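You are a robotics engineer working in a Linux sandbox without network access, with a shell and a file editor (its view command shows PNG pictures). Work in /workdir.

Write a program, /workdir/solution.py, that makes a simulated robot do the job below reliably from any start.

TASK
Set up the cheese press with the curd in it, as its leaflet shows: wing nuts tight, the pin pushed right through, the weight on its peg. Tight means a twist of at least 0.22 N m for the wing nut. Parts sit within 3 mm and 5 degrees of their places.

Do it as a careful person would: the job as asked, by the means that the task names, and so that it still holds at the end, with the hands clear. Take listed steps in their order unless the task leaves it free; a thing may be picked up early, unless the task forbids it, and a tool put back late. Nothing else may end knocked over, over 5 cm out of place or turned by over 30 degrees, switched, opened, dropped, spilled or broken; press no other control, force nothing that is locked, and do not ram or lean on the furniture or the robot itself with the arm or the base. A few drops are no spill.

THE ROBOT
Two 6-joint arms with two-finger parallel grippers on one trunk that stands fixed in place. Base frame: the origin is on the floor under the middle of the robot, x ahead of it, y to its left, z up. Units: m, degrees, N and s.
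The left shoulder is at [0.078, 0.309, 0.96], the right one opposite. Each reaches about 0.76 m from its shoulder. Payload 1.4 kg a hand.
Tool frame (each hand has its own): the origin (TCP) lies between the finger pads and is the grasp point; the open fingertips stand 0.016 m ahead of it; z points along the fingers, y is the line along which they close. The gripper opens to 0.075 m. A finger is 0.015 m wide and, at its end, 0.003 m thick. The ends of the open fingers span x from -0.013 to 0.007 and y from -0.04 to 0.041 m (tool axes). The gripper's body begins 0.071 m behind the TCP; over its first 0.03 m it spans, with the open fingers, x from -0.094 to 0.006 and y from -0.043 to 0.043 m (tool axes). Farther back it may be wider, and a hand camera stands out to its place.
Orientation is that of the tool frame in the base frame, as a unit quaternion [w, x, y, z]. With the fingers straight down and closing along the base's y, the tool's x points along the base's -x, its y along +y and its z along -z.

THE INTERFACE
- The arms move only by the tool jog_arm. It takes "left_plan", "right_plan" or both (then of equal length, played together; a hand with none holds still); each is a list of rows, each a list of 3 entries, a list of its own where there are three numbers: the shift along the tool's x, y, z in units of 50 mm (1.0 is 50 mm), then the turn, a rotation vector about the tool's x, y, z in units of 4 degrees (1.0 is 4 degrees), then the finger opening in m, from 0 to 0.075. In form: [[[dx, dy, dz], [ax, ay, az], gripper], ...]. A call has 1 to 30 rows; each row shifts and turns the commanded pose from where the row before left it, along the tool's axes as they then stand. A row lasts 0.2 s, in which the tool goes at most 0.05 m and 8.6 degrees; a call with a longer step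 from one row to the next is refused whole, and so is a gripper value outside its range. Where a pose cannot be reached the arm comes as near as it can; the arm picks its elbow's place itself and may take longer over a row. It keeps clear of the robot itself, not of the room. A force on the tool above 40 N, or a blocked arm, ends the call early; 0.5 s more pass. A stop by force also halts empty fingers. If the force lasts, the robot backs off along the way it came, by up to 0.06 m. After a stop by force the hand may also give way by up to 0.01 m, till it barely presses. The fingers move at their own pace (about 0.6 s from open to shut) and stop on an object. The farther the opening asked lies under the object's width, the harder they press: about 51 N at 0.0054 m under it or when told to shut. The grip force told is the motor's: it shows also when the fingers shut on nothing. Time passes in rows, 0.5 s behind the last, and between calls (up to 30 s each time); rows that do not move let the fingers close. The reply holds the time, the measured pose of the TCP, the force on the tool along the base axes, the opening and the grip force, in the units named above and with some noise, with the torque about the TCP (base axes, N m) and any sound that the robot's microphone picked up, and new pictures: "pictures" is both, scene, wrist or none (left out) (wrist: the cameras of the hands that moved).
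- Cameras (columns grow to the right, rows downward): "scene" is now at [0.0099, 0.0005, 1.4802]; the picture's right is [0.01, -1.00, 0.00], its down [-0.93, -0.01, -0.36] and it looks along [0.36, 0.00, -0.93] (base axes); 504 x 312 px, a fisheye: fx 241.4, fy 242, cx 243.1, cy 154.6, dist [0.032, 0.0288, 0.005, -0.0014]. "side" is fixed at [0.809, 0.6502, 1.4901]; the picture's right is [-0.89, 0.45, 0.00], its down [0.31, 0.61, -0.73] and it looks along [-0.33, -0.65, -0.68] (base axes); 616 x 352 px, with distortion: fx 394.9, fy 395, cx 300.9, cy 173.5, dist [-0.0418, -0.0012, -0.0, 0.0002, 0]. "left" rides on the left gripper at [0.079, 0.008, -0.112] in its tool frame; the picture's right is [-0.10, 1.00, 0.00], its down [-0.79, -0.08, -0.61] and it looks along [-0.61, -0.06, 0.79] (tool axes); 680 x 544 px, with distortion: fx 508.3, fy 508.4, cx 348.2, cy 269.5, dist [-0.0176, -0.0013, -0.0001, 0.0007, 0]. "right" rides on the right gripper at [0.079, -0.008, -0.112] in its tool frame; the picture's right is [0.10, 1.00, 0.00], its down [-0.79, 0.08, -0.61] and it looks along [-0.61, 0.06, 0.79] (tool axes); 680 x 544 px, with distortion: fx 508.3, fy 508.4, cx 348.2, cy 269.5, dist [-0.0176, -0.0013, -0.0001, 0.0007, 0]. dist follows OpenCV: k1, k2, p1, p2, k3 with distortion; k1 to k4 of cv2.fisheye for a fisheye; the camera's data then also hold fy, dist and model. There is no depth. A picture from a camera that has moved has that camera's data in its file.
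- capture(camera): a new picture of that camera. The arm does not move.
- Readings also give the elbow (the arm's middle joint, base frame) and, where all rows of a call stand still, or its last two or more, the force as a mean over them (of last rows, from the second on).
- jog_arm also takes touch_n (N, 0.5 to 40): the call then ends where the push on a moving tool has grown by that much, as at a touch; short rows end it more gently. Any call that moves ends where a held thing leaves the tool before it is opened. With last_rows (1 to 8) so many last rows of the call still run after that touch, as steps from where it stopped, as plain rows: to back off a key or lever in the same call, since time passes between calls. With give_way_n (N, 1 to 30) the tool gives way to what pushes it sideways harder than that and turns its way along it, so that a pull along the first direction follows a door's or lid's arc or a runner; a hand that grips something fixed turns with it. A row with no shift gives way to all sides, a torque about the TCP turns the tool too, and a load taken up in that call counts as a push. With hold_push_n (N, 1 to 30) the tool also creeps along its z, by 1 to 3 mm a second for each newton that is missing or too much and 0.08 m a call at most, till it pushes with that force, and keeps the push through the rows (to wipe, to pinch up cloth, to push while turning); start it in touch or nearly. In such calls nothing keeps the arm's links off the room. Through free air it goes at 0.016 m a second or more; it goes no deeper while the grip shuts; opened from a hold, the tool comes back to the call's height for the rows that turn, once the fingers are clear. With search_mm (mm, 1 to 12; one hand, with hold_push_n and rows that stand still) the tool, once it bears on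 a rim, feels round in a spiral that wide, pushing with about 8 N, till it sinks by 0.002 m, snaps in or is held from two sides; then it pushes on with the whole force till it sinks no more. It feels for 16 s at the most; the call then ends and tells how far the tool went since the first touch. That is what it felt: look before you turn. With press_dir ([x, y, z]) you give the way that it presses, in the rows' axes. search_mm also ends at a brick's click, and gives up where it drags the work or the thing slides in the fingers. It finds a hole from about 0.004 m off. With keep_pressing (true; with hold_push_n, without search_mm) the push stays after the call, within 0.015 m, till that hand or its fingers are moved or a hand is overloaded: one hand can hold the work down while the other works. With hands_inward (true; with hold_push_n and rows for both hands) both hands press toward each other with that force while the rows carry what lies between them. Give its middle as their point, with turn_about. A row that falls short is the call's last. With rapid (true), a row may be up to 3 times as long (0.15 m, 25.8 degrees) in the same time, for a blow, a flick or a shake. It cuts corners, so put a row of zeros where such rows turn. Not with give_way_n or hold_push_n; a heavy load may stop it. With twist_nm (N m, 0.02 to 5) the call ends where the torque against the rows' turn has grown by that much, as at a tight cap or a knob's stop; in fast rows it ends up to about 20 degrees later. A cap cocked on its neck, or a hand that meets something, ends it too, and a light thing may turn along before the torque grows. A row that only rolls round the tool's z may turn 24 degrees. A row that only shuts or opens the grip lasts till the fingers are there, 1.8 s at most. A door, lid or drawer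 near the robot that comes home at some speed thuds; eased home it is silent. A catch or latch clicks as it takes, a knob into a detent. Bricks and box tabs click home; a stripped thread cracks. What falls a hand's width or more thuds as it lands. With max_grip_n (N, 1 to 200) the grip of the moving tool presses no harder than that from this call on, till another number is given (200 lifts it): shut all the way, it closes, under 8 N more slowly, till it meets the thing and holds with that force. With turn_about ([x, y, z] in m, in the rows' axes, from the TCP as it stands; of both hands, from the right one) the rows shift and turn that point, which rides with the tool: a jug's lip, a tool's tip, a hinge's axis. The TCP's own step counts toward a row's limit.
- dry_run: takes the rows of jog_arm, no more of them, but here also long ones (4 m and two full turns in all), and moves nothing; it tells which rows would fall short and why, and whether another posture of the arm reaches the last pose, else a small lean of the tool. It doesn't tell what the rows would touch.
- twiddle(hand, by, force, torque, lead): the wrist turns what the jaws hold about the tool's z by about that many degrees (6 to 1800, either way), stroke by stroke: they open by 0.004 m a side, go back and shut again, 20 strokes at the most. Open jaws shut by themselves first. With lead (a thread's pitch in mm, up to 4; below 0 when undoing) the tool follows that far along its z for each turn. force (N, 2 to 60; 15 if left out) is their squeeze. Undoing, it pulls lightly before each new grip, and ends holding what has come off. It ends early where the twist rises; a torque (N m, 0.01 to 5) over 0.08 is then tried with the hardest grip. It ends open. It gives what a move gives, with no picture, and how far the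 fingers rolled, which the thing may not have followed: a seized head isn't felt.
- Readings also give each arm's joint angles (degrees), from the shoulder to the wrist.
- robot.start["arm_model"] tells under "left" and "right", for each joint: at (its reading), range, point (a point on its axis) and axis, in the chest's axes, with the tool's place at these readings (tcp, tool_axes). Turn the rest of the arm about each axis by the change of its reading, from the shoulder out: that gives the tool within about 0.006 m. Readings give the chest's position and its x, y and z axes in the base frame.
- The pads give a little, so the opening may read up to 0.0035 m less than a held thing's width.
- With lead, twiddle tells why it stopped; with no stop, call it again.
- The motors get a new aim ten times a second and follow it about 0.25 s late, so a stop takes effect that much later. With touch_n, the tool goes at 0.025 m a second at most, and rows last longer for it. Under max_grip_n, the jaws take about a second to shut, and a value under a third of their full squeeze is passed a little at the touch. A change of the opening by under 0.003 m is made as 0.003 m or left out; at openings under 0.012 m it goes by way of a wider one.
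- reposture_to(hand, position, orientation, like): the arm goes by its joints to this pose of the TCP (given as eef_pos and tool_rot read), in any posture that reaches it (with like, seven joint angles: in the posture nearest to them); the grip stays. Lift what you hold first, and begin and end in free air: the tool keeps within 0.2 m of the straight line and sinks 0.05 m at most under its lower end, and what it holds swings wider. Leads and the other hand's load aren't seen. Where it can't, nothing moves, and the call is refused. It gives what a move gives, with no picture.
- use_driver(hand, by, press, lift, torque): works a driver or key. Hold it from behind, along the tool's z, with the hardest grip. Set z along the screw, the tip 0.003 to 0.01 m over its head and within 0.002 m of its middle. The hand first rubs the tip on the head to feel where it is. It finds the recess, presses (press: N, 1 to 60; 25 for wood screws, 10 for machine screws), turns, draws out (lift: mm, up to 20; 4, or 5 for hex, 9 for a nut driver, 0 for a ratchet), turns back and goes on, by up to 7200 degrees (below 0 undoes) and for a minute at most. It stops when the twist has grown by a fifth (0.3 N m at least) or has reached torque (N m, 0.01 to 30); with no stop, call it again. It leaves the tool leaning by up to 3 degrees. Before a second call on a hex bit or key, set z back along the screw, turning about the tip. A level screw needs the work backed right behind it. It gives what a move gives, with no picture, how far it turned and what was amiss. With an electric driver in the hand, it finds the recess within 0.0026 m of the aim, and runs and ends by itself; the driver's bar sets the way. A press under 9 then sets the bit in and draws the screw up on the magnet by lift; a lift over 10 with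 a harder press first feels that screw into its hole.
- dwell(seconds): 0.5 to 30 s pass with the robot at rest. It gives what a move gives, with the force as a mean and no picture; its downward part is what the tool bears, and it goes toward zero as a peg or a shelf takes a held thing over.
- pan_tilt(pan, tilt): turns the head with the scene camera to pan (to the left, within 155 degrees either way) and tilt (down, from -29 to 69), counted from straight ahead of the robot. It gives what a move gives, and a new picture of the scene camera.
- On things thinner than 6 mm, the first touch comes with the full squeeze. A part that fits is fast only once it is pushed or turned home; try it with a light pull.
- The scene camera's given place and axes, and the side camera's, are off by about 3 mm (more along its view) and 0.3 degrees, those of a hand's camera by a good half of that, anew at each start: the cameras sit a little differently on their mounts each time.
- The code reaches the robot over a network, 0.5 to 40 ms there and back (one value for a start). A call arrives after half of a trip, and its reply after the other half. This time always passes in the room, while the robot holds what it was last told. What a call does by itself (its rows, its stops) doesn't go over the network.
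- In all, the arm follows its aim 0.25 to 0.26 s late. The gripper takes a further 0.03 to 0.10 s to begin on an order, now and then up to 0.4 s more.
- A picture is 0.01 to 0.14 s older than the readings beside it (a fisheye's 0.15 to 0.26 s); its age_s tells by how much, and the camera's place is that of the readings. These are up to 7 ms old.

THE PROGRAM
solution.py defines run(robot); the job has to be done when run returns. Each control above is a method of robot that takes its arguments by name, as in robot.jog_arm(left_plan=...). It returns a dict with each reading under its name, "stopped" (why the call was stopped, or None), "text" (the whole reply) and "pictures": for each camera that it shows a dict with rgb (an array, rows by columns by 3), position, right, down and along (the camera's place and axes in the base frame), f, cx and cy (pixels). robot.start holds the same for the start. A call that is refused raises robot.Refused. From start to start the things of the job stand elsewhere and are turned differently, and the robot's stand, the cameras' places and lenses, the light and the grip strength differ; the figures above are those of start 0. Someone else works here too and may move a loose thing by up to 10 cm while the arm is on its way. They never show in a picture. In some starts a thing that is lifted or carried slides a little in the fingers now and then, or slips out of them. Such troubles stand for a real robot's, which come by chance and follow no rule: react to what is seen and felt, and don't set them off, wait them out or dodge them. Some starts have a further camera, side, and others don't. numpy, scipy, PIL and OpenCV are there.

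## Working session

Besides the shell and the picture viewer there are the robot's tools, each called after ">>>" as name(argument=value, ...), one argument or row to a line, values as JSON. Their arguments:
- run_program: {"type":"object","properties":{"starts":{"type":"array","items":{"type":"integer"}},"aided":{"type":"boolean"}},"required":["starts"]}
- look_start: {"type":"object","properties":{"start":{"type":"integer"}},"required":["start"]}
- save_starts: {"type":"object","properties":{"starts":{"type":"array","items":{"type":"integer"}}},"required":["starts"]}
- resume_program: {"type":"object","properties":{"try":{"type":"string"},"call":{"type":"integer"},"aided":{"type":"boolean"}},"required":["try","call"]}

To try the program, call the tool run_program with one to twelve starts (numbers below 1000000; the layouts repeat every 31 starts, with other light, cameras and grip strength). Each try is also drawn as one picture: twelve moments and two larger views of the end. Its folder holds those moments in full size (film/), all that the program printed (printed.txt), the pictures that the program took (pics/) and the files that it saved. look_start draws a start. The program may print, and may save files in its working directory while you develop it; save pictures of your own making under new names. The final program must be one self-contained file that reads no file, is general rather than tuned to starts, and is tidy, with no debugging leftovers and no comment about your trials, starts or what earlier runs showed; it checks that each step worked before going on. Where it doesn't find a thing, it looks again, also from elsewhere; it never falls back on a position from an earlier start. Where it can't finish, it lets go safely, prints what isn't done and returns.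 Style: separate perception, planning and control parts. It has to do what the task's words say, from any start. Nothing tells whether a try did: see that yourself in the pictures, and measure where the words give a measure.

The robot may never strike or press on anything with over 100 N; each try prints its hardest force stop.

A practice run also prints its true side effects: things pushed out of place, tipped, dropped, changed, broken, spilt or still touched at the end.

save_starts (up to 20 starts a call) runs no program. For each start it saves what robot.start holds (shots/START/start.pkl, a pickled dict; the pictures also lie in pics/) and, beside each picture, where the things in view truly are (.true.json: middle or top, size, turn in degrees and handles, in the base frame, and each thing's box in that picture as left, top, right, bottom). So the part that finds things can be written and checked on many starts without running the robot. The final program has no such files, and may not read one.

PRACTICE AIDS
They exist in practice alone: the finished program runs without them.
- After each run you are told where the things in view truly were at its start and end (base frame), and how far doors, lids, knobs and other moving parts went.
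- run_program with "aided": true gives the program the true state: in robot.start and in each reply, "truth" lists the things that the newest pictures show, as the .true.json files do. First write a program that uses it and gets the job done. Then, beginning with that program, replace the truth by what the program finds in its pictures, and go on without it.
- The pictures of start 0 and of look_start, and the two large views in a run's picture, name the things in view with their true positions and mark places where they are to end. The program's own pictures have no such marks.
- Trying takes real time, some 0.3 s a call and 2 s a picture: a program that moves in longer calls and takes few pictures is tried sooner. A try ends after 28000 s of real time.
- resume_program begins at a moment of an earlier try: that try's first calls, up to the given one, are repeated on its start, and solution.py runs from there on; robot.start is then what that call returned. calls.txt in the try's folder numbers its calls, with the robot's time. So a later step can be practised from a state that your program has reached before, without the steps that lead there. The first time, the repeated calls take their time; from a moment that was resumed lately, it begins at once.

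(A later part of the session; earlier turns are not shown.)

```bash
cd /workdir && grep -v "^[0-9]*   v[0-9]* [a-z]* fit [0-9./]* moved" runs/015_start2/printed.txt | head -85 | cut -c1-150
```

```text
resume /workdir/runs/014_start2/ck_91.9_survey.pkl 91.9 off 0.2 mm
92 drag right rod 52 way [-109.6   48.8    0. ] cost 8.0 z 60 from [478.6  34.2] 1.7 to [369.8  74.8] 10.8
121   reach True miss [4.1 2.2 0.8]
124   grip right gap 7.6 force 18.6
145 inspect base True at [375.2  76.3 817.5] yaw 7.5 tilt 0.0
151 == CK base cpu 5
160 inspect dish True at [524.1 468.2 758.2] yaw 0.5 tilt 9.8
160 plan dish left pinch 0 cost 2.4 tilt 11
180   reach True miss [-0.4  1.4 -0.4]
182   grip left gap 2.0 force 25.7
189   v13 dish fit 0.57 lift 28.1/7 aside 3.9 tilt 2.5 inhand [-1.7  0.4 -0.1][ 0.2 -0.6 -1. ]
198   v14 dish fit 0.63/0.65 lift 16.8/7 aside 1.6 tilt 1.0 inhand [-1.6 -0.   1.4][ 1.  -0.2 -1.4]
203   v15 dish fit 0.64/0.66 lift 15.0/7 aside 1.3 tilt 0.2 inhand [-1.6 -0.   1.5][ 1.1 -0.2 -1.4]
208   v16 dish fit 0.63/0.67 lift 13.7/7 aside 1.4 tilt 0.3 inhand [-1.6  0.1  1.1][ 0.9 -0.2 -1.3]
213   v17 dish fit 0.62/0.66 lift 15.4/7 aside 0.4 tilt 0.2 inhand [-1.6  0.1  1.1][ 0.9 -0.3 -1.3]
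220   v18 dish fit 0.59/0.59 lift 0.1/7 aside 1.9 tilt 0.2 inhand [-1.8  0.3  0.5][ 1.  -0.4 -1.3]
232 == CK 0dish cpu 11
241 inspect mould True at [443.6 227.5 776.1] yaw -0.1 tilt 0.0
241 plan mould left pinch 0 cost 0.8 tilt 0
260   reach True miss [-0.2 -0.9 -0.6]
262   grip left gap 65.6 force 16.3
268   v25 mould fit 0.64 lift 28.6/5 aside 9.0 tilt 0.8 inhand [-0.1 -0.   0.3][-0.2  0.1 -0. ]
272   NO VIEWPOINT
272   v26 mould fit 0.65/0.00 lift 16.7/5 aside 3.8 tilt 0.8 inhand [-0.1 -0.   0.4][-0.3  0.  -0. ]
278   v27 mould fit 0.68/0.00 lift 13.8/5 aside 0.8 tilt 0.5 inhand [-0.1 -0.   0.4][-0.2  0.1 -0. ]
284   v28 mould fit 0.61/0.00 lift 1.4/5 aside 0.7 tilt 1.3 inhand [ 0.4 -0.  -0.3][0.  1.2 0. ]
287   v29 mould fit 0.60/0.00 lift 1.8/5 aside 1.1 tilt 1.7 inhand [ 0.6 -0.1 -0.6][0.1 1.4 0. ]
291   v30 mould fit 0.61/0.00 lift 2.0/5 aside 0.8 tilt 0.4 inhand [ 0.5 -0.1 -0.4][0.2 1.2 0. ]
294   v31 mould fit 0.61/0.00 lift 2.0/5 aside 0.8 tilt 0.3 inhand [ 0.4 -0.1 -0.3][0.2 1.2 0. ]
297   v32 mould fit 0.62/0.00 lift 1.8/5 aside 0.7 tilt 0.3 inhand [ 0.3 -0.1 -0.2][0.2 1.3 0. ]
300   v33 mould fit 0.61/0.00 lift 2.0/5 aside 0.7 tilt 0.2 inhand [ 0.3 -0.1 -0.2][0.1 1.3 0. ]
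303   v34 mould fit 0.62/0.00 lift 1.9/5 aside 0.8 tilt 0.4 inhand [ 0.3 -0.1 -0.3][0.1 1.5 0. ]
307   v35 mould fit 0.62/0.00 lift 1.6/5 aside 0.3 tilt 0.4 inhand [ 0.1 -0.  -0. ][-0.2  1.3  0. ]
310   v36 mould fit 0.65/0.00 lift 1.3/5 aside 0.6 tilt 0.9 inhand [-0.2 -0.   0.3][-0.3  0.8 -0. ]
313   v37 mould fit 0.62/0.00 lift 1.4/5 aside 0.8 tilt 0.8 inhand [ 0.2 -0.  -0.2][-0.   1.7  0. ]
316   v38 mould fit 0.64/0.00 lift 1.3/5 aside 0.1 tilt 0.6 inhand [-0.2 -0.   0.2][-0.3  1.3  0. ]
319   v39 mould fit 0.64/0.00 lift 1.2/5 aside 0.6 tilt 0.7 inhand [ 0. -0. -0.][-0.2  1.6  0. ]
327 == CK 1mould cpu 20
336 inspect curd True at [389.9 330.1 770. ] yaw -0.0 tilt 0.0
336 plan curd left pinch 0 cost 3.3 tilt 0
361   reach True miss [-0.5  0.2 -1.2]
364   grip left gap 46.8 force 3.7
369   v47 curd fit 0.22 lift 72.4/48 aside 4.6 tilt 1.2 inhand [-1.   1.2  5.4][ 2.7 -8.5  0.5]
374   NO VIEWPOINT
374   v48 curd fit 0.40/0.00 lift 59.6/48 aside 3.6 tilt 9.6 inhand [-4.7  0.6  4.6][ 0.5 -0.6  0. ]
379   v49 curd fit 0.46/0.00 lift 61.4/48 aside 3.2 tilt 4.3 inhand [-1.4  0.9  2.2][-0.5 -3.8 -0. ]
384   v50 curd fit 0.39/0.00 lift 56.5/48 aside 1.9 tilt 4.9 inhand [-2.3  1.8  1.1][-1.5 -0.1  0. ]
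390   v51 curd fit 0.49/0.00 lift 55.9/48 aside 1.1 tilt 2.9 inhand [-3.2  2.2  1.9][-0.3  0.6  0. ]
397   v52 curd fit 0.37/0.00 lift 38.7/48 aside 2.2 tilt 6.5 inhand [-3.   3.2 -2.6][ 1.7  6.9 -0.1]
402   v53 curd fit 0.38/0.00 lift 22.9/48 aside 1.9 tilt 8.7 inhand [-2.4  2.6  0.7][-1.1  3.3  0.1]
410 == CK 2curd cpu 27
416 inspect follower True at [280.6 194.5 762.4] yaw 0.4 tilt 1.6
416 plan follower left pinch 0 cost 1.5 tilt 2
431   reach True miss [ 0.7  1.1 -0.7]
433   grip left gap 26.8 force 22.3
438   v59 follower fit 0.70 lift 31.4/8 aside 4.6 tilt 2.8 inhand [-0.1  0.   0.4][ 0.4 -0.2 -0. ]
447   v60 follower fit 0.64/0.60 lift 18.9/8 aside 8.3 tilt 1.4 inhand [ 0.6  0.2 -1.1][0.2 0.8 0. ]
452   v61 follower fit 0.74/0.60 lift 18.0/8 aside 1.7 tilt 0.4 inhand [ 0.4  0.1 -1.1][0.3 0.7 0. ]
458   v62 follower fit 0.74/0.63 lift 15.0/8 aside 1.8 tilt 0.2 inhand [ 0.5  0.1 -1.1][ 0.4  0.6 -0. ]
463   v63 follower fit 0.72/0.57 lift 16.5/8 aside 0.3 tilt 0.5 inhand [ 0.4  0.2 -1. ][ 0.5  0.6 -0. ]
470   v64 follower fit 0.67/0.57 lift -1.4/8 aside 1.2 tilt 0.3 inhand [ 0.7  0.1 -1.3][ 0.2  0.7 -0. ]
482 == CK 3follower cpu 33
487 inspect pillar True at [280.1 335.6 796. ] yaw -0.0 tilt 0.0
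487 plan pillar left pinch 0 cost 0.2 tilt 15
503   reach True miss [ 0.2 -0.6  0.2]
505   grip left gap 24.8 force 22.1
510   v70 pillar fit 0.69 lift 150.6/128 aside 3.6 tilt 0.8 inhand [-1.1 -0.   1.1][-0.5  0.1  0.1]
515   NO VIEWPOINT
515   v71 pillar fit 0.72/0.00 lift 140.0/128 aside 1.6 tilt 0.1 inhand [-1.1 -0.1  1. ][-0.5  0.1  0.1]
521   v72 pillar fit 0.71/0.00 lift 134.4/128 aside 0.7 tilt 0.3 inhand [-1.1 -0.1  1. ][-0.5  0.1  0.2]
528   v73 pillar fit 0.72/0.00 lift 112.9/128 aside 1.6 tilt 0.4 inhand [-1.1 -0.1  1.1][-0.5  0.   0.1]
541   v74 pillar fit 0.72/0.00 lift -2.3/128 aside 2.0 tilt 0.4 inhand [-0.7 -0.2  0.6][-0.3 -0.8  0.1]
549 == CK 4pillar cpu 39
555 inspect pillar True at [370.1 403.1 796. ] yaw -0.0 tilt 0.0
555 plan pillar left pinch 0 cost 0.7 tilt 15
575   reach True miss [ 0.5 -0.2  1.5]
577   grip left gap 25.2 force 21.7
582   v81 pillar fit 0.71 lift 154.8/128 aside 4.7 tilt 0.2 inhand [-0.6 -0.1  0.5][-0.3  0.1  0.1]
592   v82 pillar fit 0.70/0.77 lift 139.9/128 aside 5.5 tilt 0.2 inhand [ 0.1 -0.1 -0.3][-0.3 -0.2  0.1]
597   v83 pillar fit 0.69/0.78 lift 135.2/128 aside 1.4 tilt 0.2 inhand [ 0.1 -0.1 -0.2][-0.2 -0.2  0.1]
602   v84 pillar fit 0.69/0.77 lift 137.6/128 aside 1.1 tilt 0.3 inhand [-0.  -0.1 -0.2][-0.2 -0.1  0.1]
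607   v85 pillar fit 0.68/0.77 lift 136.5/128 aside 0.5 tilt 0.1 inhand [ 0.1 -0.1 -0.3][-0.2 -0.2  0.1]
616   v86 pillar fit 0.72/0.80 lift 107.4/128 aside 0.6 tilt 0.2 inhand [ 0.1 -0.1 -0.2][-0.2 -1.   0.1]
628   v87 pillar fit 0.69/0.68 lift 0.1/128 aside 0.7 tilt 0.8 inhand [ 1.1 -0.1 -1.4][-0.3 -1.9  0.1]
640 == CK 5pillar cpu 45
```

View /workdir/runs/015_start2/film.png

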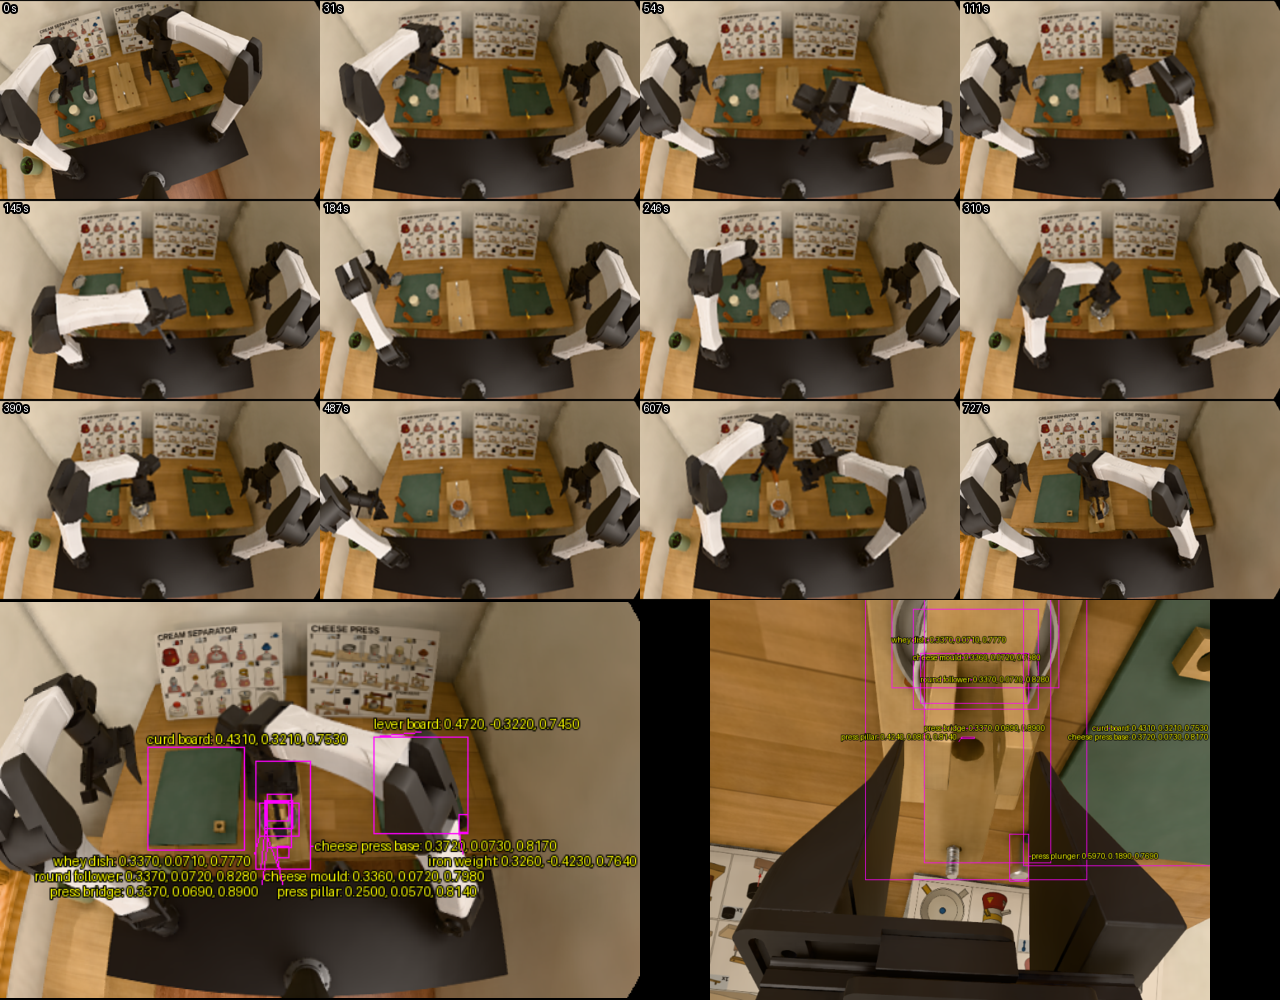

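```bash
cd /workdir && python - <<'EOF'
import sys; sys.path.insert(0,'/workdir/dev')
from ed import *
sub('10', 'DECK = 27', 'DECK = 28')
sub('10', 'Tube(95, 0, 3, "grey"), Tube(73, 3, 8, "grey", bore=69)', 'Tube(95, 0, 4, "grey"), Tube(73, 4, 8, "grey", bore=69)')
sub('10', 'Tube(60, 0, 4, "grey")', 'Tube(60, 0, 3, "grey")')
sub('52', 'Seat("mould", "dish", (0, 0, 3), 5)', 'Seat("mould", "dish", (0, 0, 4), 4)')
sub('52', 'Seat("curd", "mould", (0, 0, 4), 48,', 'Seat("curd", "mould", (0, 0, 3), 49,')
sub('52', 'Seat("follower", "mould", (0, 0, 44), 8)', 'Seat("follower", "mould", (0, 0, 43), 9)')
EOF
cat > dev/x_nut.py <<'EOF'
def brief(job, arm):
    r = job.rig.reading; h = arm.hand
    return f"{r['text'].split('t: ')[0][:300]!r} F {np.array(r[h+'_wrist_force'])} T {np.array(r[h+'_wrist_torque'])*100} gap {arm.gap/MM:.1f} q {(arm.joints()/DEG).round()}"
def run(robot):
    job, label, extra = begin(robot); H = job.hands; rig = job.rig
    seat = job.seats[7]
    arm = job.fetch(seat); d = H.present(arm, seat)
    for i in range(4):
        lift, aside, tilt = H.measure(d)
        if aside < 0.0007 and i: break
        rig.settle(arm, d.tool(seat.depth + 0.007))
    checkpoint('nuthover', d=d, hand=arm.hand)
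    rig.sway(arm, d.tool(lift), d.tool(seat.depth - 0.010), 0.002); lift = H.measure(d)[0]; say(brief(job, arm))
    rig.sway(arm, d.tool(lift), d.tool(lift - 0.012), 0.002); lift = H.measure(d)[0]; say(brief(job, arm))
    checkpoint('nuton', d=d, hand=arm.hand)
    for i in range(3):
        rig.note(robot.twiddle(hand=arm.hand, by=360, lead=2, torque=0.3)); arm.rest_command(); say(brief(job, arm)); H.measure(d)
EOF
./build.sh dev/harness.py dev/x_nut.py; tail -1 runs/015_start2/calls.txt
```

```text
360 727.3 s dwell
```

>>> resume_program(
  try="015_start2",
  call=320,
)

```text
start 2: the program crashed; ended at 646 s after 0 calls; force stops 0; side effects: none; picture: runs/016_start2/film.png
truly, at the start (base frame, m): cheese press base middle [0.475, 0.031, 0.817], turned 2.0 degrees; whey dish middle [0.524, 0.464, 0.758], turned 95.0 degrees; cheese mould middle [0.442, 0.224, 0.776], turned -3.0 degrees; cheese curd middle [0.389, 0.327, 0.77], turned -45.0 degrees; round follower middle [0.28, 0.191, 0.763], turned -31.0 degrees; press pillar middle [0.369, 0.4, 0.796], turned -106.0 degrees; press pillar middle [0.279, 0.333, 0.796], turned -66.0 degrees; press bridge middle [0.536, -0.339, 0.78], turned 92.0 degrees; press plunger middle [0.597, 0.189, 0.769], turned 9.0 degrees; press lever middle [0.605, -0.324, 0.769], turned 79.0 degrees; pivot pin middle [0.316, -0.29, 0.754], turned -75.0 degrees; iron weight middle [0.326, -0.423, 0.764], turned 152.0 degrees; wing nut middle [0.457, -0.232, 0.759], turned 20.0 degrees; wing nut middle [0.445, -0.376, 0.759], turned -7.0 degrees; curd board middle [0.431, 0.321, 0.753], turned -87.0 degrees; lever board middle [0.472, -0.322, 0.745], turned -88.0 degrees
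truly, at the end (base frame, m): cheese press base middle [0.372, 0.073, 0.817], turned 7.0 degrees; whey dish middle [0.337, 0.071, 0.777], turned 43.0 degrees; cheese mould middle [0.336, 0.072, 0.798], turned -45.0 degrees; cheese curd middle [0.333, 0.073, 0.795], turned -116.0 degrees; round follower middle [0.337, 0.072, 0.828], turned -40.0 degrees; press pillar middle [0.424, 0.08, 0.814], turned -143.0 degrees; press pillar middle [0.25, 0.057, 0.814], turned -131.0 degrees; press bridge middle [0.536, -0.339, 0.78], turned 92.0 degrees; press plunger middle [0.597, 0.189, 0.769], turned 9.0 degrees; press lever middle [0.605, -0.324, 0.769], turned 79.0 degrees; pivot pin middle [0.316, -0.29, 0.754], turned -75.0 degrees; iron weight middle [0.326, -0.423, 0.764], turned 152.0 degrees; wing nut middle [0.457, -0.232, 0.759], turned 20.0 degrees; wing nut middle [0.445, -0.376, 0.759], turned -7.0 degrees; lever board middle [0.472, -0.322, 0.745], turned -88.0 degrees; curd board middle [0.431, 0.321, 0.753], turned -87.0 degrees
resume /workdir/runs/015_start2/ck_727.3_6bridge.pkl 646.0 off 412.3 mm
Traceback (most recent call last):
  File "solution.py", line 2259, in run
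    job, label, extra = begin(robot); H = job.hands; rig = job.rig
                        ~~~~~^^^^^^^
  File "solution.py", line 2225, in begin
    print('resume', path, t, 'off %.1f mm' % (off / MM)); assert not bad
                                                                 ^^^^^^^
AssertionError
```

```bash
cd /workdir && cat > ck <<'EOF'
#!/usr/bin/env python3
import sys, glob, os
for d in sorted(glob.glob(f'/workdir/runs/{sys.argv[1]}*')):
    calls = [l.split() for l in open(d + '/calls.txt')]
    out = []
    for p in sorted(glob.glob(d + '/ck_*.pkl'), key=lambda p: float(os.path.basename(p).split('_')[1])):
        _, t, label = os.path.basename(p)[:-4].split('_')
        out.append(f"{label}:{min((abs(float(c[1]) - float(t)), int(c[0])) for c in calls if c[3] == 'dwell')[1]}")
    print(os.path.basename(d), *out)
EOF
chmod +x ck; ./ck 015
python - <<'EOF'
import sys; sys.path.insert(0,'/workdir/dev')
from ed import *
sub('dev/harness.py', "say('== CK', label, 'cpu %.0f' % time.process_time())", "say('== CK', label, 'call', job.rig.calls, 'cpu %.0f' % time.process_time())")
sub('dev/harness.py', '''def begin(robot):
    _S['robot'] = robot; t''', '''class Tap:
    def __init__(s, robot): s._r = robot; s.start = robot.start; s.Refused = robot.Refused
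    def __getattr__(s, name):
        def call(**k):
            r = getattr(s._r, name)(**k); rig = _S['job'].rig; rig.calls = getattr(rig, 'calls', 0) + 1
            return r
        return call
def begin(robot):
    robot = _S['robot'] = Tap(robot); t''')
sub('dev/harness.py', "job.seats = fresh; _S['job'] = job", """job.seats = fresh; _S['job'] = job
    job.rig.calls = min((abs(float(c[1]) - t), int(c[0])) for c in map(str.split, open(os.path.dirname(path) + '/calls.txt')) if c[3] == 'dwell')[1]""")
sub('dev/x_nut.py', 'rig = job.rig\n', 'rig = job.rig; robot = rig.robot\n')
EOF
./build.sh dev/harness.py dev/x_nut.py
```

```text
015_start2 base:63 0dish:101 1mould:164 2curd:206 3follower:242 4pillar:275 5pillar:318 6bridge:360
```

>>> resume_program(
  try="015_start2",
  call=360,
)

```text
start 2: the program crashed; ended at 808 s after 36 calls; force stops 0; side effects: press nut is still touched; picture: runs/017_start2/film.png
truly, at the start (base frame, m): cheese press base middle [0.475, 0.031, 0.817], turned 2.0 degrees; whey dish middle [0.524, 0.464, 0.758], turned 95.0 degrees; cheese mould middle [0.442, 0.224, 0.776], turned -3.0 degrees; cheese curd middle [0.389, 0.327, 0.77], turned -45.0 degrees; round follower middle [0.28, 0.191, 0.763], turned -31.0 degrees; press pillar middle [0.369, 0.4, 0.796], turned -106.0 degrees; press pillar middle [0.279, 0.333, 0.796], turned -66.0 degrees; press bridge middle [0.536, -0.339, 0.78], turned 92.0 degrees; press plunger middle [0.597, 0.189, 0.769], turned 9.0 degrees; press lever middle [0.605, -0.324, 0.769], turned 79.0 degrees; pivot pin middle [0.316, -0.29, 0.754], turned -75.0 degrees; iron weight middle [0.326, -0.423, 0.764], turned 152.0 degrees; wing nut middle [0.457, -0.232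, 0.759], turned 20.0 degrees; wing nut middle [0.445, -0.376, 0.759], turned -7.0 degrees; curd board middle [0.431, 0.321, 0.753], turned -87.0 degrees; lever board middle [0.472, -0.322, 0.745], turned -88.0 degrees
truly, at the end (base frame, m): cheese press base middle [0.371, 0.075, 0.818], turned 7.0 degrees; whey dish middle [0.336, 0.072, 0.777], turned 43.0 degrees; cheese mould middle [0.336, 0.073, 0.798], turned -45.0 degrees; round follower middle [0.336, 0.074, 0.828], turned -40.0 degrees; press pillar middle [0.423, 0.082, 0.814], turned -143.0 degrees; press pillar middle [0.249, 0.058, 0.813], turned -130.0 degrees; press bridge middle [0.335, 0.072, 0.89], turned 8.0 degrees; press plunger middle [0.597, 0.189, 0.769], turned 9.0 degrees; press lever middle [0.605, -0.324, 0.769], turned 79.0 degrees; pivot pin middle [0.316, -0.29, 0.754], turned -75.0 degrees; iron weight middle [0.326, -0.423, 0.764], turned 152.0 degrees; wing nut middle [0.247, 0.06, 0.894], turned 155.0 degrees; wing nut middle [0.445, -0.376, 0.759], turned -7.0 degrees; curd board middle [0.431, 0.321, 0.753], turned -87.0 degrees
resume /workdir/runs/015_start2/ck_727.3_6bridge.pkl 727.3 off 0.2 mm
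737   v1 nut fit 0.56/0.47 moved [ 0. -0.  0.]
737 inspect nut True at [ 460.7 -230.1  758.9] yaw 21.7 tilt 0.0
737 plan nut right pinch 1 cost 4.1 tilt 0
742   v2 nut fit 0.56 moved [ 0.1 -0.  -0. ]
747   v3 nut fit 0.58 moved [ 0.1  0.  -0. ]
752   v4 nut fit 0.56 moved [ 0.2 -0.1 -0. ]
757   v5 nut fit 0.57 moved [-0.1  0.1  0. ]
757   reach True miss [-0.2  1.4  1.1]
760   grip right gap 16.0 force 21.6
762   v6 nut fit 0.52 moved [ 2.   0.7 -4.9]
767   v7 nut fit 0.58 lift 46.9/19 aside 2.7 tilt 2.5 inhand [0.  0.6 1.4][-0.7 -5.3  0.7]
777   v8 nut fit 0.32/0.51 lift 33.1/19 aside 4.0 tilt 4.5 inhand [0.2 0.5 0.2][-2.4 -1.5  0.1]
782   v9 nut fit 0.25/0.57 lift 26.4/19 aside 2.4 tilt 3.5 inhand [0.7 0.4 0.2][-1.8 -4.8  0.6]
788   v10 nut fit 0.25/0.54 lift 26.0/19 aside 3.4 tilt 1.1 inhand [0.6 0.5 0.1][-1.8 -3.6  0.5]
793   v11 nut fit 0.24/0.52 lift 25.2/19 aside 0.8 tilt 0.3 inhand [0.5 0.5 0.4][-1.9 -3.7  0.6]
799 == CK nuthover call 392 cpu 7
805   v12 nut fit 0.38/0.49 lift 11.8/19 aside 1.1 tilt 5.2 inhand [-0.2  0.4  0.2][-3.1  1.4  0. ]
805 '' F [-0.8 -1.4  0.1] T [-4. -3.  1.] gap 16.0 q [ 69.  31.  81.  65.  93. -90.]
Traceback (most recent call last):
  File "solution.py", line 2276, in run
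    rig.sway(arm, d.tool(lift), d.tool(lift - 0.012), 0.002); lift = H.measure(d)[0]; say(brief(job, arm))
    ~~~~~~~~^^^^^^^^^^^^^^^^^^^^^^^^^^^^^^^^^^^^^^^^^^^^^^^^
  File "solution.py", line 1897, in sway
    self.send(arm, arm.sway_rows([*path, *path[[-1] * 3]], [size] * len(path) + [1, 0.8, 0.5]))
    ~~~~~~~~~^^^^^^^^^^^^^^^^^^^^^^^^^^^^^^^^^^^^^^^^^^^^^^^^^^^^^^^^^^^^^^^^^^^^^^^^^^^^^^^^^^
  File "solution.py", line 1879, in send
    raise Trouble(f"the {arm.hand} arm stopped: {self.reading['stopped'] or 'out of reach'}")
<run_path>.Trouble: the right arm stopped: out of reach
```

```bash
cd /workdir && cat > dev/x_nut.py <<'EOF'
def brief(job, arm):
    r = job.rig.reading; h = arm.hand
    return f"{r['text'].split('t: ')[0][:400]!r} F {np.array(r[h+'_wrist_force'])} T {np.array(r[h+'_wrist_torque'])*100} gap {arm.gap/MM:.1f} q {(arm.joints()/DEG).round()}"
def run(robot):
    job, label, extra = begin(robot); H = job.hands; rig = job.rig; robot = rig.robot
    seat = job.seats[7]; d = extra['d']; arm = H.arms[extra['hand']]
    lift = H.measure(d)[0]
    for goal in (0.009, 0.002):
        try: rig.sway(arm, d.tool(lift), d.tool(goal), 0.002)
        except Trouble: pass
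        say(brief(job, arm)); lift = H.measure(d)[0]
    checkpoint('nuton', d=d, hand=arm.hand)
    for i in range(3):
        rig.note(robot.twiddle(hand=arm.hand, by=360, lead=2, torque=0.3)); arm.rest_command(); say(brief(job, arm)); H.measure(d)
EOF
./build.sh dev/harness.py dev/x_nut.py; export OMP_NUM_THREADS=1;  S=380 python dev/hv.py 017 11:30 12:30
```

```text
(no output)
```

>>> resume_program(
  try="017_start2",
  call=392,
)

```text
start 2: the program ran to its end; ended at 821 s after 18 calls; force stops 0; side effects: press nut is still touched; picture: runs/018_start2/film.png
truly, at the start (base frame, m): cheese press base middle [0.475, 0.031, 0.817], turned 2.0 degrees; whey dish middle [0.524, 0.464, 0.758], turned 95.0 degrees; cheese mould middle [0.442, 0.224, 0.776], turned -3.0 degrees; cheese curd middle [0.389, 0.327, 0.77], turned -45.0 degrees; round follower middle [0.28, 0.191, 0.763], turned -31.0 degrees; press pillar middle [0.369, 0.4, 0.796], turned -106.0 degrees; press pillar middle [0.279, 0.333, 0.796], turned -66.0 degrees; press bridge middle [0.536, -0.339, 0.78], turned 92.0 degrees; press plunger middle [0.597, 0.189, 0.769], turned 9.0 degrees; press lever middle [0.605, -0.324, 0.769], turned 79.0 degrees; pivot pin middle [0.316, -0.29, 0.754], turned -75.0 degrees; iron weight middle [0.326, -0.423, 0.764], turned 152.0 degrees; wing nut middle [0.457, -0.232, 0.759], turned 20.0 degrees; wing nut middle [0.445, -0.376, 0.759], turned -7.0 degrees; curd board middle [0.431, 0.321, 0.753], turned -87.0 degrees; lever board middle [0.472, -0.322, 0.745], turned -88.0 degrees
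truly, at the end (base frame, m): cheese press base middle [0.371, 0.075, 0.818], turned 7.0 degrees; whey dish middle [0.336, 0.072, 0.777], turned 43.0 degrees; cheese mould middle [0.335, 0.074, 0.798], turned -45.0 degrees; round follower middle [0.336, 0.074, 0.828], turned -40.0 degrees; press pillar middle [0.423, 0.082, 0.815], turned -143.0 degrees; press pillar middle [0.249, 0.059, 0.813], turned -131.0 degrees; press bridge middle [0.335, 0.073, 0.89], turned 7.0 degrees; press plunger middle [0.597, 0.189, 0.769], turned 9.0 degrees; press lever middle [0.605, -0.324, 0.769], turned 79.0 degrees; pivot pin middle [0.316, -0.29, 0.754], turned -75.0 degrees; iron weight middle [0.326, -0.423, 0.764], turned 152.0 degrees; wing nut middle [0.245, 0.065, 0.903], turned 157.0 degrees; wing nut middle [0.445, -0.376, 0.759], turned -7.0 degrees; curd board middle [0.431, 0.321, 0.753], turned -87.0 degrees
resume /workdir/runs/017_start2/ck_799.2_nuthover.pkl 799.2 off 0.4 mm
799   v1 nut fit 0.31/0.52 lift 25.9/19 aside 0.2 tilt 2.1 inhand [0.1 0.4 0.3][-1.8 -1.6  0.1]
805 '' F [-1.4  0.3  1.8] T [-6.  4. -5.] gap 16.0 q [ 68.  31.  80.  66.  90. -90.]
805   v2 nut fit 0.31/0.51 lift 19.1/19 aside 4.8 tilt 1.1 inhand [ 0.3  0.4 -0.2][-1.9 -0.7 -0.2]
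812 '' F [0.2 0.2 4.5] T [ 1. 10.  2.] gap 16.0 q [ 68.  30.  81.  64.  89. -90.]
812   v3 nut fit 0.26/0.53 lift 19.1/19 aside 7.2 tilt 4.5 inhand [ 0.6  0.3 -0.3][-0.9 -2.8  0.4]
813 == CK nuton call 401 cpu 2
815 '' F [-1.4 -0.9  3.5] T [-5.  8. -3.] gap 16.0 q [ 68.  30.  81.  64.  89. -90.]
815   v4 nut fit 0.30/0.54 lift 18.3/19 aside 6.7 tilt 2.2 inhand [ 0.4  0.3 -0.2][-2.5 -1.3  0.1]
818 '' F [-1.6  0.1  2.1] T [-2. 11. -1.] gap 16.0 q [ 68.  30.  81.  64.  89. -90.]
818   v5 nut fit 0.32/0.53 lift 18.4/19 aside 6.7 tilt 1.3 inhand [ 0.2  0.3 -0.1][-3.  -0.3  0.1]
820 '' F [-1.6  0.2  2.6] T [-2.  7.  0.] gap 16.0 q [ 68.  30.  81.  64.  89. -90.]
820   v6 nut fit 0.31/0.54 lift 18.3/19 aside 6.8 tilt 2.9 inhand [ 0.6  0.2 -0.2][-2.5 -2.2  0.2]
```

View /workdir/tmp/a.png

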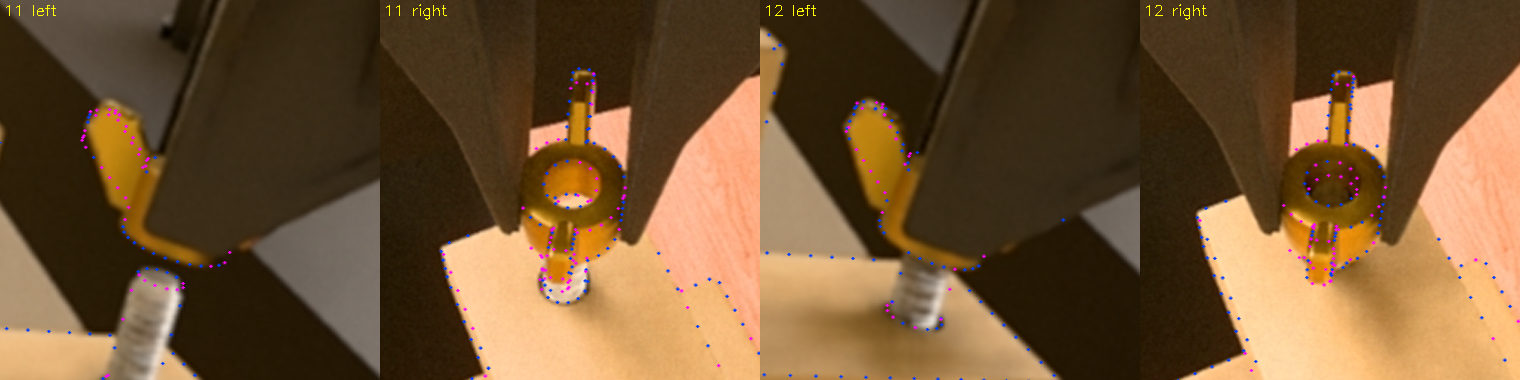

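```bash
cd /workdir && cat > dev/x_ctl2.py <<'EOF'
def run(robot):
    job, label, extra = begin(robot); H = job.hands; rig = job.rig; robot = rig.robot; sc = job.scene
    rng = np.random.default_rng(1); log = []; _S['log'] = False
    base = sc.all('base')[0]
    for hand, spot, yaw in (('left', (0.0, 0.05, 0.09), -30), ('right', (0.09, -0.05, 0.12), 30)):
        arm = H.arms[hand]; H.park(H.arms[other_than(hand)]); arm.opening = WIDE_OPEN
        T0 = pose_of(tool_axes(yaw * DEG, 10 * DEG), carry(base.pose(), np.array(spot)) + Z * 0.04)
        q0 = arm.reaching(T0); H.move(arm, q0); rig.settle(arm, T0); rig.settle(arm, T0)
        print(hand, q0 / DEG, arm.lead / DEG * 10, arm.droop / DEG * 10)
        r0 = arm.posture.read.copy(); L = arm.lead.copy(); D = arm.ROCK; dr = arm.droop.copy()
        def rec(name, target):
            arm.heading = np.zeros(6); arm.note(rig.reading); arm.posture.error.value = np.zeros(6); arm.posture.error.spread = arm.posture.error.spread * 2
            v = rig.look(hand); sc.follow([v], [])
            log.append((hand, name, target, arm.posture.read.copy(), arm.tool().copy(), arm.posture.error.value.copy(), arm.chain.tool(target + arm.limb.bend(target, np.zeros(6)))))
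        def play(cmds):
            rows = []
            for c, n in cmds: rows += arm.rows_to(c, n) if c is not None else arm.still(n)
            rig.send(arm, rows)
        def dither(c, sizes): return sum([[(c + (-1) ** b * s * D * L, 1), (None, 1)] for b, s in enumerate(sizes)], []) + [(c, 1)]
        def sweep(c, back, n): return [(c - D * (L + back * DEG), 1), (None, 2), (c + D * L, n), (None, 2), (c, 1)]
        S = dict(A=lambda c: dither(c, np.linspace(2, 0.5, 10)), B=lambda c: sweep(c, 1.0, 2), C=lambda c: sweep(c, 1.0, 8),
                 D=lambda c: sweep(c, 0.5, 1), E=lambda c: dither(c, [1.6, 1.6, 1.3, 1.3]), F=lambda c: dither(c, np.linspace(1.5, 0.7, 14)))
        for name, f in S.items():
            for i in range(7):
                target = r0 + rng.uniform(-0.3, 0.3, 6) * DEG
                play(f(target + dr)); rec(name, target)
        down = arm.reaching(shift(-Z * 0.008) @ T0) - q0; sg = np.sign(down) * (np.abs(down) > 0.05 * DEG); print('down', down / DEG * 10)
        M = np.abs(sg)
        for name in 'GHI':
            for i in range(5):
                target = r0 + rng.uniform(-0.3, 0.3, 6) * DEG; c = target + dr
                if name == 'I':
                    W = np.where(sg == 0, D, sg)
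                    play([(c - W * (L + 1.0 * DEG), 1), (None, 2), (c + W * L, 2), (None, 2)])
                else: play(S['A'](c))
                rec(name + '0', target)
                for k in (1, 2):
                    if name == 'H': play(sum([[(c + down * (k - 1 + (b + 1) / 4) + (-1) ** b * 1.2 * D * L * M, 1), (None, 1)] for b in range(4)], []) + [(c + down * k, 1)])
                    else: play([(c + down * (k - 1) + sg * L, 1), (c + down * k + sg * L, 2), (None, 2)])
                    rec(name + str(k), target + down * k)
    pickle.dump(log, open('ctl.pkl', 'wb'))
EOF
./build.sh dev/harness.py dev/x_ctl2.py
```

```text
(no output)
```

>>> resume_program(
  try="015_start2",
  call=63,
)

```text
start 2: the program crashed; ended at 453 s after 178 calls; force stops 0; side effects: none; picture: runs/019_start2/film.png
truly, at the start (base frame, m): cheese press base middle [0.475, 0.031, 0.817], turned 2.0 degrees; whey dish middle [0.524, 0.464, 0.758], turned 95.0 degrees; cheese mould middle [0.442, 0.224, 0.776], turned -3.0 degrees; cheese curd middle [0.389, 0.327, 0.77], turned -45.0 degrees; round follower middle [0.28, 0.191, 0.763], turned -31.0 degrees; press pillar middle [0.369, 0.4, 0.796], turned -106.0 degrees; press pillar middle [0.279, 0.333, 0.796], turned -66.0 degrees; press bridge middle [0.536, -0.339, 0.78], turned 92.0 degrees; press plunger middle [0.597, 0.189, 0.769], turned 9.0 degrees; press lever middle [0.605, -0.324, 0.769], turned 79.0 degrees; pivot pin middle [0.316, -0.29, 0.754], turned -75.0 degrees; iron weight middle [0.326, -0.423, 0.764], turned 152.0 degrees; wing nut middle [0.457, -0.232, 0.759], turned 20.0 degrees; wing nut middle [0.445, -0.376, 0.759], turned -7.0 degrees; curd board middle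 [0.431, 0.321, 0.753], turned -87.0 degrees; lever board middle [0.472, -0.322, 0.745], turned -88.0 degrees
truly, at the end (base frame, m): cheese press base middle [0.372, 0.073, 0.817], turned 7.0 degrees; whey dish middle [0.524, 0.464, 0.758], turned 95.0 degrees; cheese mould middle [0.442, 0.224, 0.776], turned -3.0 degrees; cheese curd middle [0.389, 0.327, 0.77], turned -45.0 degrees; round follower middle [0.28, 0.191, 0.763], turned -31.0 degrees; press pillar middle [0.369, 0.4, 0.796], turned -106.0 degrees; press pillar middle [0.279, 0.333, 0.796], turned -66.0 degrees; press bridge middle [0.536, -0.339, 0.78], turned 92.0 degrees; press plunger middle [0.597, 0.189, 0.769], turned 9.0 degrees; press lever middle [0.605, -0.324, 0.769], turned 79.0 degrees; pivot pin middle [0.316, -0.29, 0.754], turned -75.0 degrees; iron weight middle [0.326, -0.423, 0.764], turned 152.0 degrees; wing nut middle [0.457, -0.232, 0.759], turned 20.0 degrees; wing nut middle [0.445, -0.376, 0.759], turned -7.0 degrees; curd board middle [0.431, 0.321, 0.753], turned -87.0 degrees; lever board middle [0.472, -0.322, 0.745], turned -88.0 degrees
resume /workdir/runs/015_start2/ck_151.3_base.pkl 151.3 off 0.4 mm
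left [ 31.1  20.2 105.2  44.9  89.9   1.2] [ 3.6 11.7  9.8  9.2  9.2  9.4] [-0.1 -3.6 -1.5  1.6  0.3  0.3]
down [  0.1   6.6  10.5 -17.1   0.    0.1]
Traceback (most recent call last):
  File "solution.py", line 2270, in run
    q0 = arm.reaching(T0); H.move(arm, q0); rig.settle(arm, T0); rig.settle(arm, T0)
  File "solution.py", line 1797, in reaching
    raise Trouble(f"the {self.hand} arm does not reach")
<run_path>.Trouble: the right arm does not reach
```

```bash
cd /workdir && sed -i "s/('right', (0.09, -0.05, 0.12), 30)/('right', (0.0, -0.07, 0.10), 50)/; s/^    pickle.dump(log/        pickle.dump(log/" dev/x_ctl2.py && ./build.sh dev/harness.py dev/x_ctl2.py && cat > tmp/ctl3.py <<'EOF'
import sys; sys.path.insert(0,'/workdir/dev')
from hlib import *
np.set_printoptions(precision=2)
log=pickle.load(open(glob.glob(f'/workdir/runs/{sys.argv[1]}*/ctl.pkl')[0],'rb'))
for key in dict.fromkeys((l[0],l[1]) for l in log):
    L=[l for l in log if l[:2]==key]
    e=np.array([l[3]-l[2] for l in L])/DEG; tcp=np.array([(l[4]-l[6])[:3,3] for l in L])/MM; pe=np.array([l[5] for l in L])/DEG
    print(key[0][0],'%-2s'%key[1],'read m',e.mean(0),'sd',e.std(0),'| tcp m',tcp.mean(0).round(1),'sd',tcp.std(0).round(1),'| hid sd',pe.std(0))
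EOF
```

```text
(no output)
```

>>> resume_program(
  try="015_start2",
  call=63,
)

```text
start 2: the program ran to its end; ended at 751 s after 355 calls; force stops 0; side effects: none; picture: runs/020_start2/film.png
truly, at the start (base frame, m): cheese press base middle [0.475, 0.031, 0.817], turned 2.0 degrees; whey dish middle [0.524, 0.464, 0.758], turned 95.0 degrees; cheese mould middle [0.442, 0.224, 0.776], turned -3.0 degrees; cheese curd middle [0.389, 0.327, 0.77], turned -45.0 degrees; round follower middle [0.28, 0.191, 0.763], turned -31.0 degrees; press pillar middle [0.369, 0.4, 0.796], turned -106.0 degrees; press pillar middle [0.279, 0.333, 0.796], turned -66.0 degrees; press bridge middle [0.536, -0.339, 0.78], turned 92.0 degrees; press plunger middle [0.597, 0.189, 0.769], turned 9.0 degrees; press lever middle [0.605, -0.324, 0.769], turned 79.0 degrees; pivot pin middle [0.316, -0.29, 0.754], turned -75.0 degrees; iron weight middle [0.326, -0.423, 0.764], turned 152.0 degrees; wing nut middle [0.457, -0.232, 0.759], turned 20.0 degrees; wing nut middle [0.445, -0.376, 0.759], turned -7.0 degrees; curd board middle [0.431, 0.321, 0.753], turned -87.0 degrees; lever board middle [0.472, -0.322, 0.745], turned -88.0 degrees
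truly, at the end (base frame, m): cheese press base middle [0.372, 0.073, 0.817], turned 7.0 degrees; whey dish middle [0.524, 0.464, 0.758], turned 95.0 degrees; cheese mould middle [0.442, 0.224, 0.776], turned -3.0 degrees; cheese curd middle [0.389, 0.327, 0.77], turned -45.0 degrees; round follower middle [0.28, 0.191, 0.763], turned -31.0 degrees; press pillar middle [0.369, 0.4, 0.796], turned -106.0 degrees; press pillar middle [0.279, 0.333, 0.796], turned -66.0 degrees; press bridge middle [0.536, -0.339, 0.78], turned 92.0 degrees; press plunger middle [0.597, 0.189, 0.769], turned 9.0 degrees; press lever middle [0.605, -0.324, 0.769], turned 79.0 degrees; pivot pin middle [0.316, -0.29, 0.754], turned -75.0 degrees; iron weight middle [0.326, -0.423, 0.764], turned 152.0 degrees; wing nut middle [0.457, -0.232, 0.759], turned 20.0 degrees; wing nut middle [0.445, -0.376, 0.759], turned -7.0 degrees; curd board middle [0.431, 0.321, 0.753], turned -87.0 degrees; lever board middle [0.472, -0.322, 0.745], turned -88.0 degrees
resume /workdir/runs/015_start2/ck_151.3_base.pkl 151.3 off 0.4 mm
left [ 31.1  20.2 105.2  44.9  89.9   1.2] [ 3.6 11.7  9.8  9.2  9.2  9.4] [ 0.4 -4.8 -1.3  1.2 -1.1  1. ]
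down [  0.1   6.6  10.5 -17.1   0.    0.1]
right [43.2 46.  62.1 62.1 87.9 -6.5] [ 2.2 10.8  9.8  8.3  8.8  8.7] [-1.8 -2.8 -4.2  1.2  0.5 -0.1]
down [  0.2   2.   14.7 -16.7   0.    0.2]
```

```bash
cd /workdir; python tmp/ctl3.py 020
```

```text
l A  read m [-0.08 -0.05 -0.07  0.07 -0.11 -0.04] sd [0.03 0.11 0.13 0.09 0.08 0.08] | tcp m [0.3 0.4 0.4] sd [0.4 0.1 0.2] | hid sd [0.04 0.02 0.04 0.04 0.06 0.07]
l B  read m [-0.19 -0.34 -0.24  0.23 -0.09 -0.12] sd [0.1  0.1  0.12 0.13 0.13 0.05] | tcp m [1.9 1.6 3.2] sd [0.2 0.5 0.5] | hid sd [0.05 0.04 0.03 0.03 0.03 0.05]
l C  read m [-0.2  -0.39 -0.35  0.49 -0.13 -0.  ] sd [0.07 0.14 0.15 0.11 0.14 0.03] | tcp m [1.6 2.  3.9] sd [0.4 0.3 0.2] | hid sd [0.02 0.02 0.02 0.03 0.05 0.04]
l D  read m [-0.11 -0.37 -0.2   0.4   0.02  0.06] sd [0.06 0.14 0.3  0.24 0.11 0.07] | tcp m [0.9 1.8 3.2] sd [0.6 0.5 1.1] | hid sd [0.06 0.02 0.03 0.02 0.06 0.02]
l E  read m [ 0.05 -0.28  0.15  0.2  -0.21 -0.14] sd [0.05 0.12 0.2  0.13 0.09 0.09] | tcp m [-1.3  0.7  1. ] sd [0.9 0.7 0.6] | hid sd [0.08 0.02 0.03 0.05 0.05 0.06]
l F  read m [ 0.04 -0.2  -0.17  0.43  0.    0.15] sd [0.06 0.06 0.07 0.07 0.04 0.07] | tcp m [-0.6  0.4  1.8] sd [0.4 0.7 0.5] | hid sd [0.07 0.03 0.03 0.02 0.05 0.07]
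l G0 read m [-0.02 -0.03 -0.52  0.63  0.05  0.05] sd [0.03 0.11 0.15 0.11 0.06 0.09] | tcp m [0.5 0.6 2.3] sd [0.3 0.2 0.5] | hid sd [0.05 0.02 0.02 0.04 0.06 0.05]
l G1 read m [-0.02 -0.3  -0.45  0.62  0.01  0.03] sd [0.05 0.17 0.36 0.35 0.09 0.1 ] | tcp m [0.9 0.4 4.4] sd [0.4 0.1 0.6] | hid sd [0.07 0.02 0.03 0.04 0.04 0.05]
l G2 read m [-0.02 -0.17 -0.56  0.71  0.01  0.03] sd [0.04 0.14 0.22 0.19 0.08 0.1 ] | tcp m [1.1 0.3 4. ] sd [0.2 0.2 0.2] | hid sd [0.06 0.02 0.03 0.04 0.06 0.04]
l H0 read m [ 0.02 -0.05 -0.47  0.57  0.05  0.12] sd [0.05 0.11 0.06 0.06 0.06 0.1 ] | tcp m [0.3 0.2 2.2] sd [0.3 0.6 0.8] | hid sd [0.04 0.02 0.03 0.03 0.05 0.04]
l H1 read m [ 0.07 -0.48 -0.29  0.57  0.1   0.1 ] sd [0.07 0.16 0.14 0.11 0.05 0.08] | tcp m [0.1 0.3 3.9] sd [0.8 0.4 0.8] | hid sd [0.07 0.04 0.05 0.04 0.07 0.02]
l H2 read m [ 0.09 -0.58 -0.15  0.52  0.11  0.15] sd [0.07 0.12 0.11 0.11 0.06 0.06] | tcp m [-0.1  0.4  4.1] sd [0.4 0.5 0.4] | hid sd [0.07 0.02 0.03 0.04 0.04 0.04]
l I0 read m [-0.03 -0.24 -0.27  0.57  0.16  0.05] sd [0.06 0.17 0.17 0.14 0.08 0.07] | tcp m [0.8 2.3 3.2] sd [0.4 0.4 0.4] | hid sd [0.03 0.05 0.05 0.06 0.04 0.06]
l I1 read m [-0.1  -0.22 -0.57  0.74  0.    0.01] sd [0.07 0.06 0.1  0.11 0.06 0.1 ] | tcp m [1.9 1.7 4.4] sd [0.6 0.4 0.4] | hid sd [0.02 0.02 0.02 0.04 0.05 0.02]
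l I2 read m [-0.12 -0.24 -0.53  0.76 -0.03  0.01] sd [0.06 0.08 0.16 0.19 0.06 0.09] | tcp m [1.6 1.8 4.2] sd [0.4 0.3 0.4] | hid sd [0.03 0.02 0.02 0.02 0.04 0.02]
r A  read m [ 0.02 -0.   -0.34  0.22  0.05  0.07] sd [0.09 0.14 0.16 0.13 0.06 0.11] | tcp m [0.9 0.5 2.6] sd [0.9 1.  0.9] | hid sd [0.07 0.03 0.01 0.04 0.03 0.05]
r B  read m [-0.18 -0.47 -0.25  0.23  0.16  0.21] sd [0.05 0.08 0.18 0.13 0.07 0.09] | tcp m [ 3.4 -1.8  6. ] sd [0.4 0.5 1.1] | hid sd [0.02 0.03 0.01 0.03 0.04 0.04]
r C  read m [-0.19 -0.62 -0.6   0.55  0.1   0.23] sd [0.08 0.09 0.2  0.17 0.1  0.16] | tcp m [ 3.6 -1.3  8.8] sd [0.8 0.5 0.7] | hid sd [0.03 0.02 0.01 0.04 0.06 0.03]
r D  read m [-0.09 -0.34 -0.57  0.63  0.13  0.21] sd [0.04 0.16 0.11 0.1  0.09 0.11] | tcp m [ 2.3 -1.3  6.4] sd [0.2 0.4 1.5] | hid sd [0.03 0.02 0.01 0.03 0.04 0.02]
r E  read m [ 0.   -0.3  -0.34  0.33 -0.01  0.05] sd [0.07 0.12 0.32 0.19 0.08 0.09] | tcp m [1.3 0.1 5. ] sd [0.9 1.5 1.7] | hid sd [0.12 0.02 0.01 0.05 0.05 0.05]
r F  read m [ 0.05 -0.02 -0.58  0.63  0.09  0.12] sd [0.07 0.18 0.12 0.09 0.08 0.07] | tcp m [ 0.8 -0.2  3.8] sd [1.2 0.9 1.5] | hid sd [0.09 0.03 0.01 0.04 0.04 0.03]
r G0 read m [ 0.08  0.15 -0.63  0.65  0.13  0.15] sd [0.08 0.13 0.19 0.12 0.12 0.09] | tcp m [0.3 0.2 2.7] sd [1.3 1.1 1.1] | hid sd [0.1  0.03 0.01 0.03 0.02 0.04]
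r G1 read m [ 0.13 -0.28 -0.09  0.07  0.15  0.17] sd [0.1  0.13 0.34 0.24 0.11 0.09] | tcp m [1.  0.8 3.8] sd [1.4 1.  1.9] | hid sd [0.1  0.01 0.01 0.03 0.04 0.04]
r G2 read m [ 0.14 -0.51 -0.34  0.3   0.22  0.15] sd [0.09 0.16 0.35 0.28 0.11 0.07] | tcp m [1.6 1.5 6.7] sd [1.3 1.1 1.3] | hid sd [0.09 0.03 0.02 0.02 0.03 0.03]
r H0 read m [ 0.04 -0.25 -0.21  0.35  0.09  0.11] sd [0.08 0.23 0.36 0.18 0.14 0.04] | tcp m [ 0.4 -0.   3.9] sd [0.2 1.5 1.8] | hid sd [0.07 0.01 0.01 0.03 0.05 0.04]
r H1 read m [ 0.07 -0.5  -0.65  0.6   0.15  0.11] sd [0.09 0.14 0.19 0.16 0.09 0.09] | tcp m [1.3 0.8 8. ] sd [0.7 1.  0.9] | hid sd [0.08 0.03 0.01 0.02 0.06 0.06]
r H2 read m [ 0.05 -0.79 -0.58  0.67  0.13  0.16] sd [0.08 0.16 0.3  0.13 0.12 0.07] | tcp m [1.5 1.1 9.8] sd [1.1 0.9 1.4] | hid sd [0.08 0.02 0.01 0.04 0.04 0.01]
r I0 read m [-0.09 -0.77 -0.31  0.27  0.49  0.19] sd [0.09 0.14 0.35 0.25 0.11 0.14] | tcp m [ 4.  -1.4  8.8] sd [0.5 0.5 1.3] | hid sd [0.02 0.02 0.   0.02 0.04 0.05]
r I1 read m [-0.16 -0.71 -0.43  0.45  0.35  0.17] sd [0.06 0.19 0.29 0.2  0.03 0.12] | tcp m [ 4.1 -1.4  8.7] sd [0.8 0.4 1.5] | hid sd [0.04 0.02 0.02 0.04 0.04 0.05]
r I2 read m [-0.17 -0.73 -0.34  0.36  0.31  0.18] sd [0.06 0.13 0.27 0.25 0.07 0.08] | tcp m [ 4.3 -1.1  8.4] sd [0.5 0.5 1. ] | hid sd [0.03 0.02 0.   0.02 0.02 0.05]
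```

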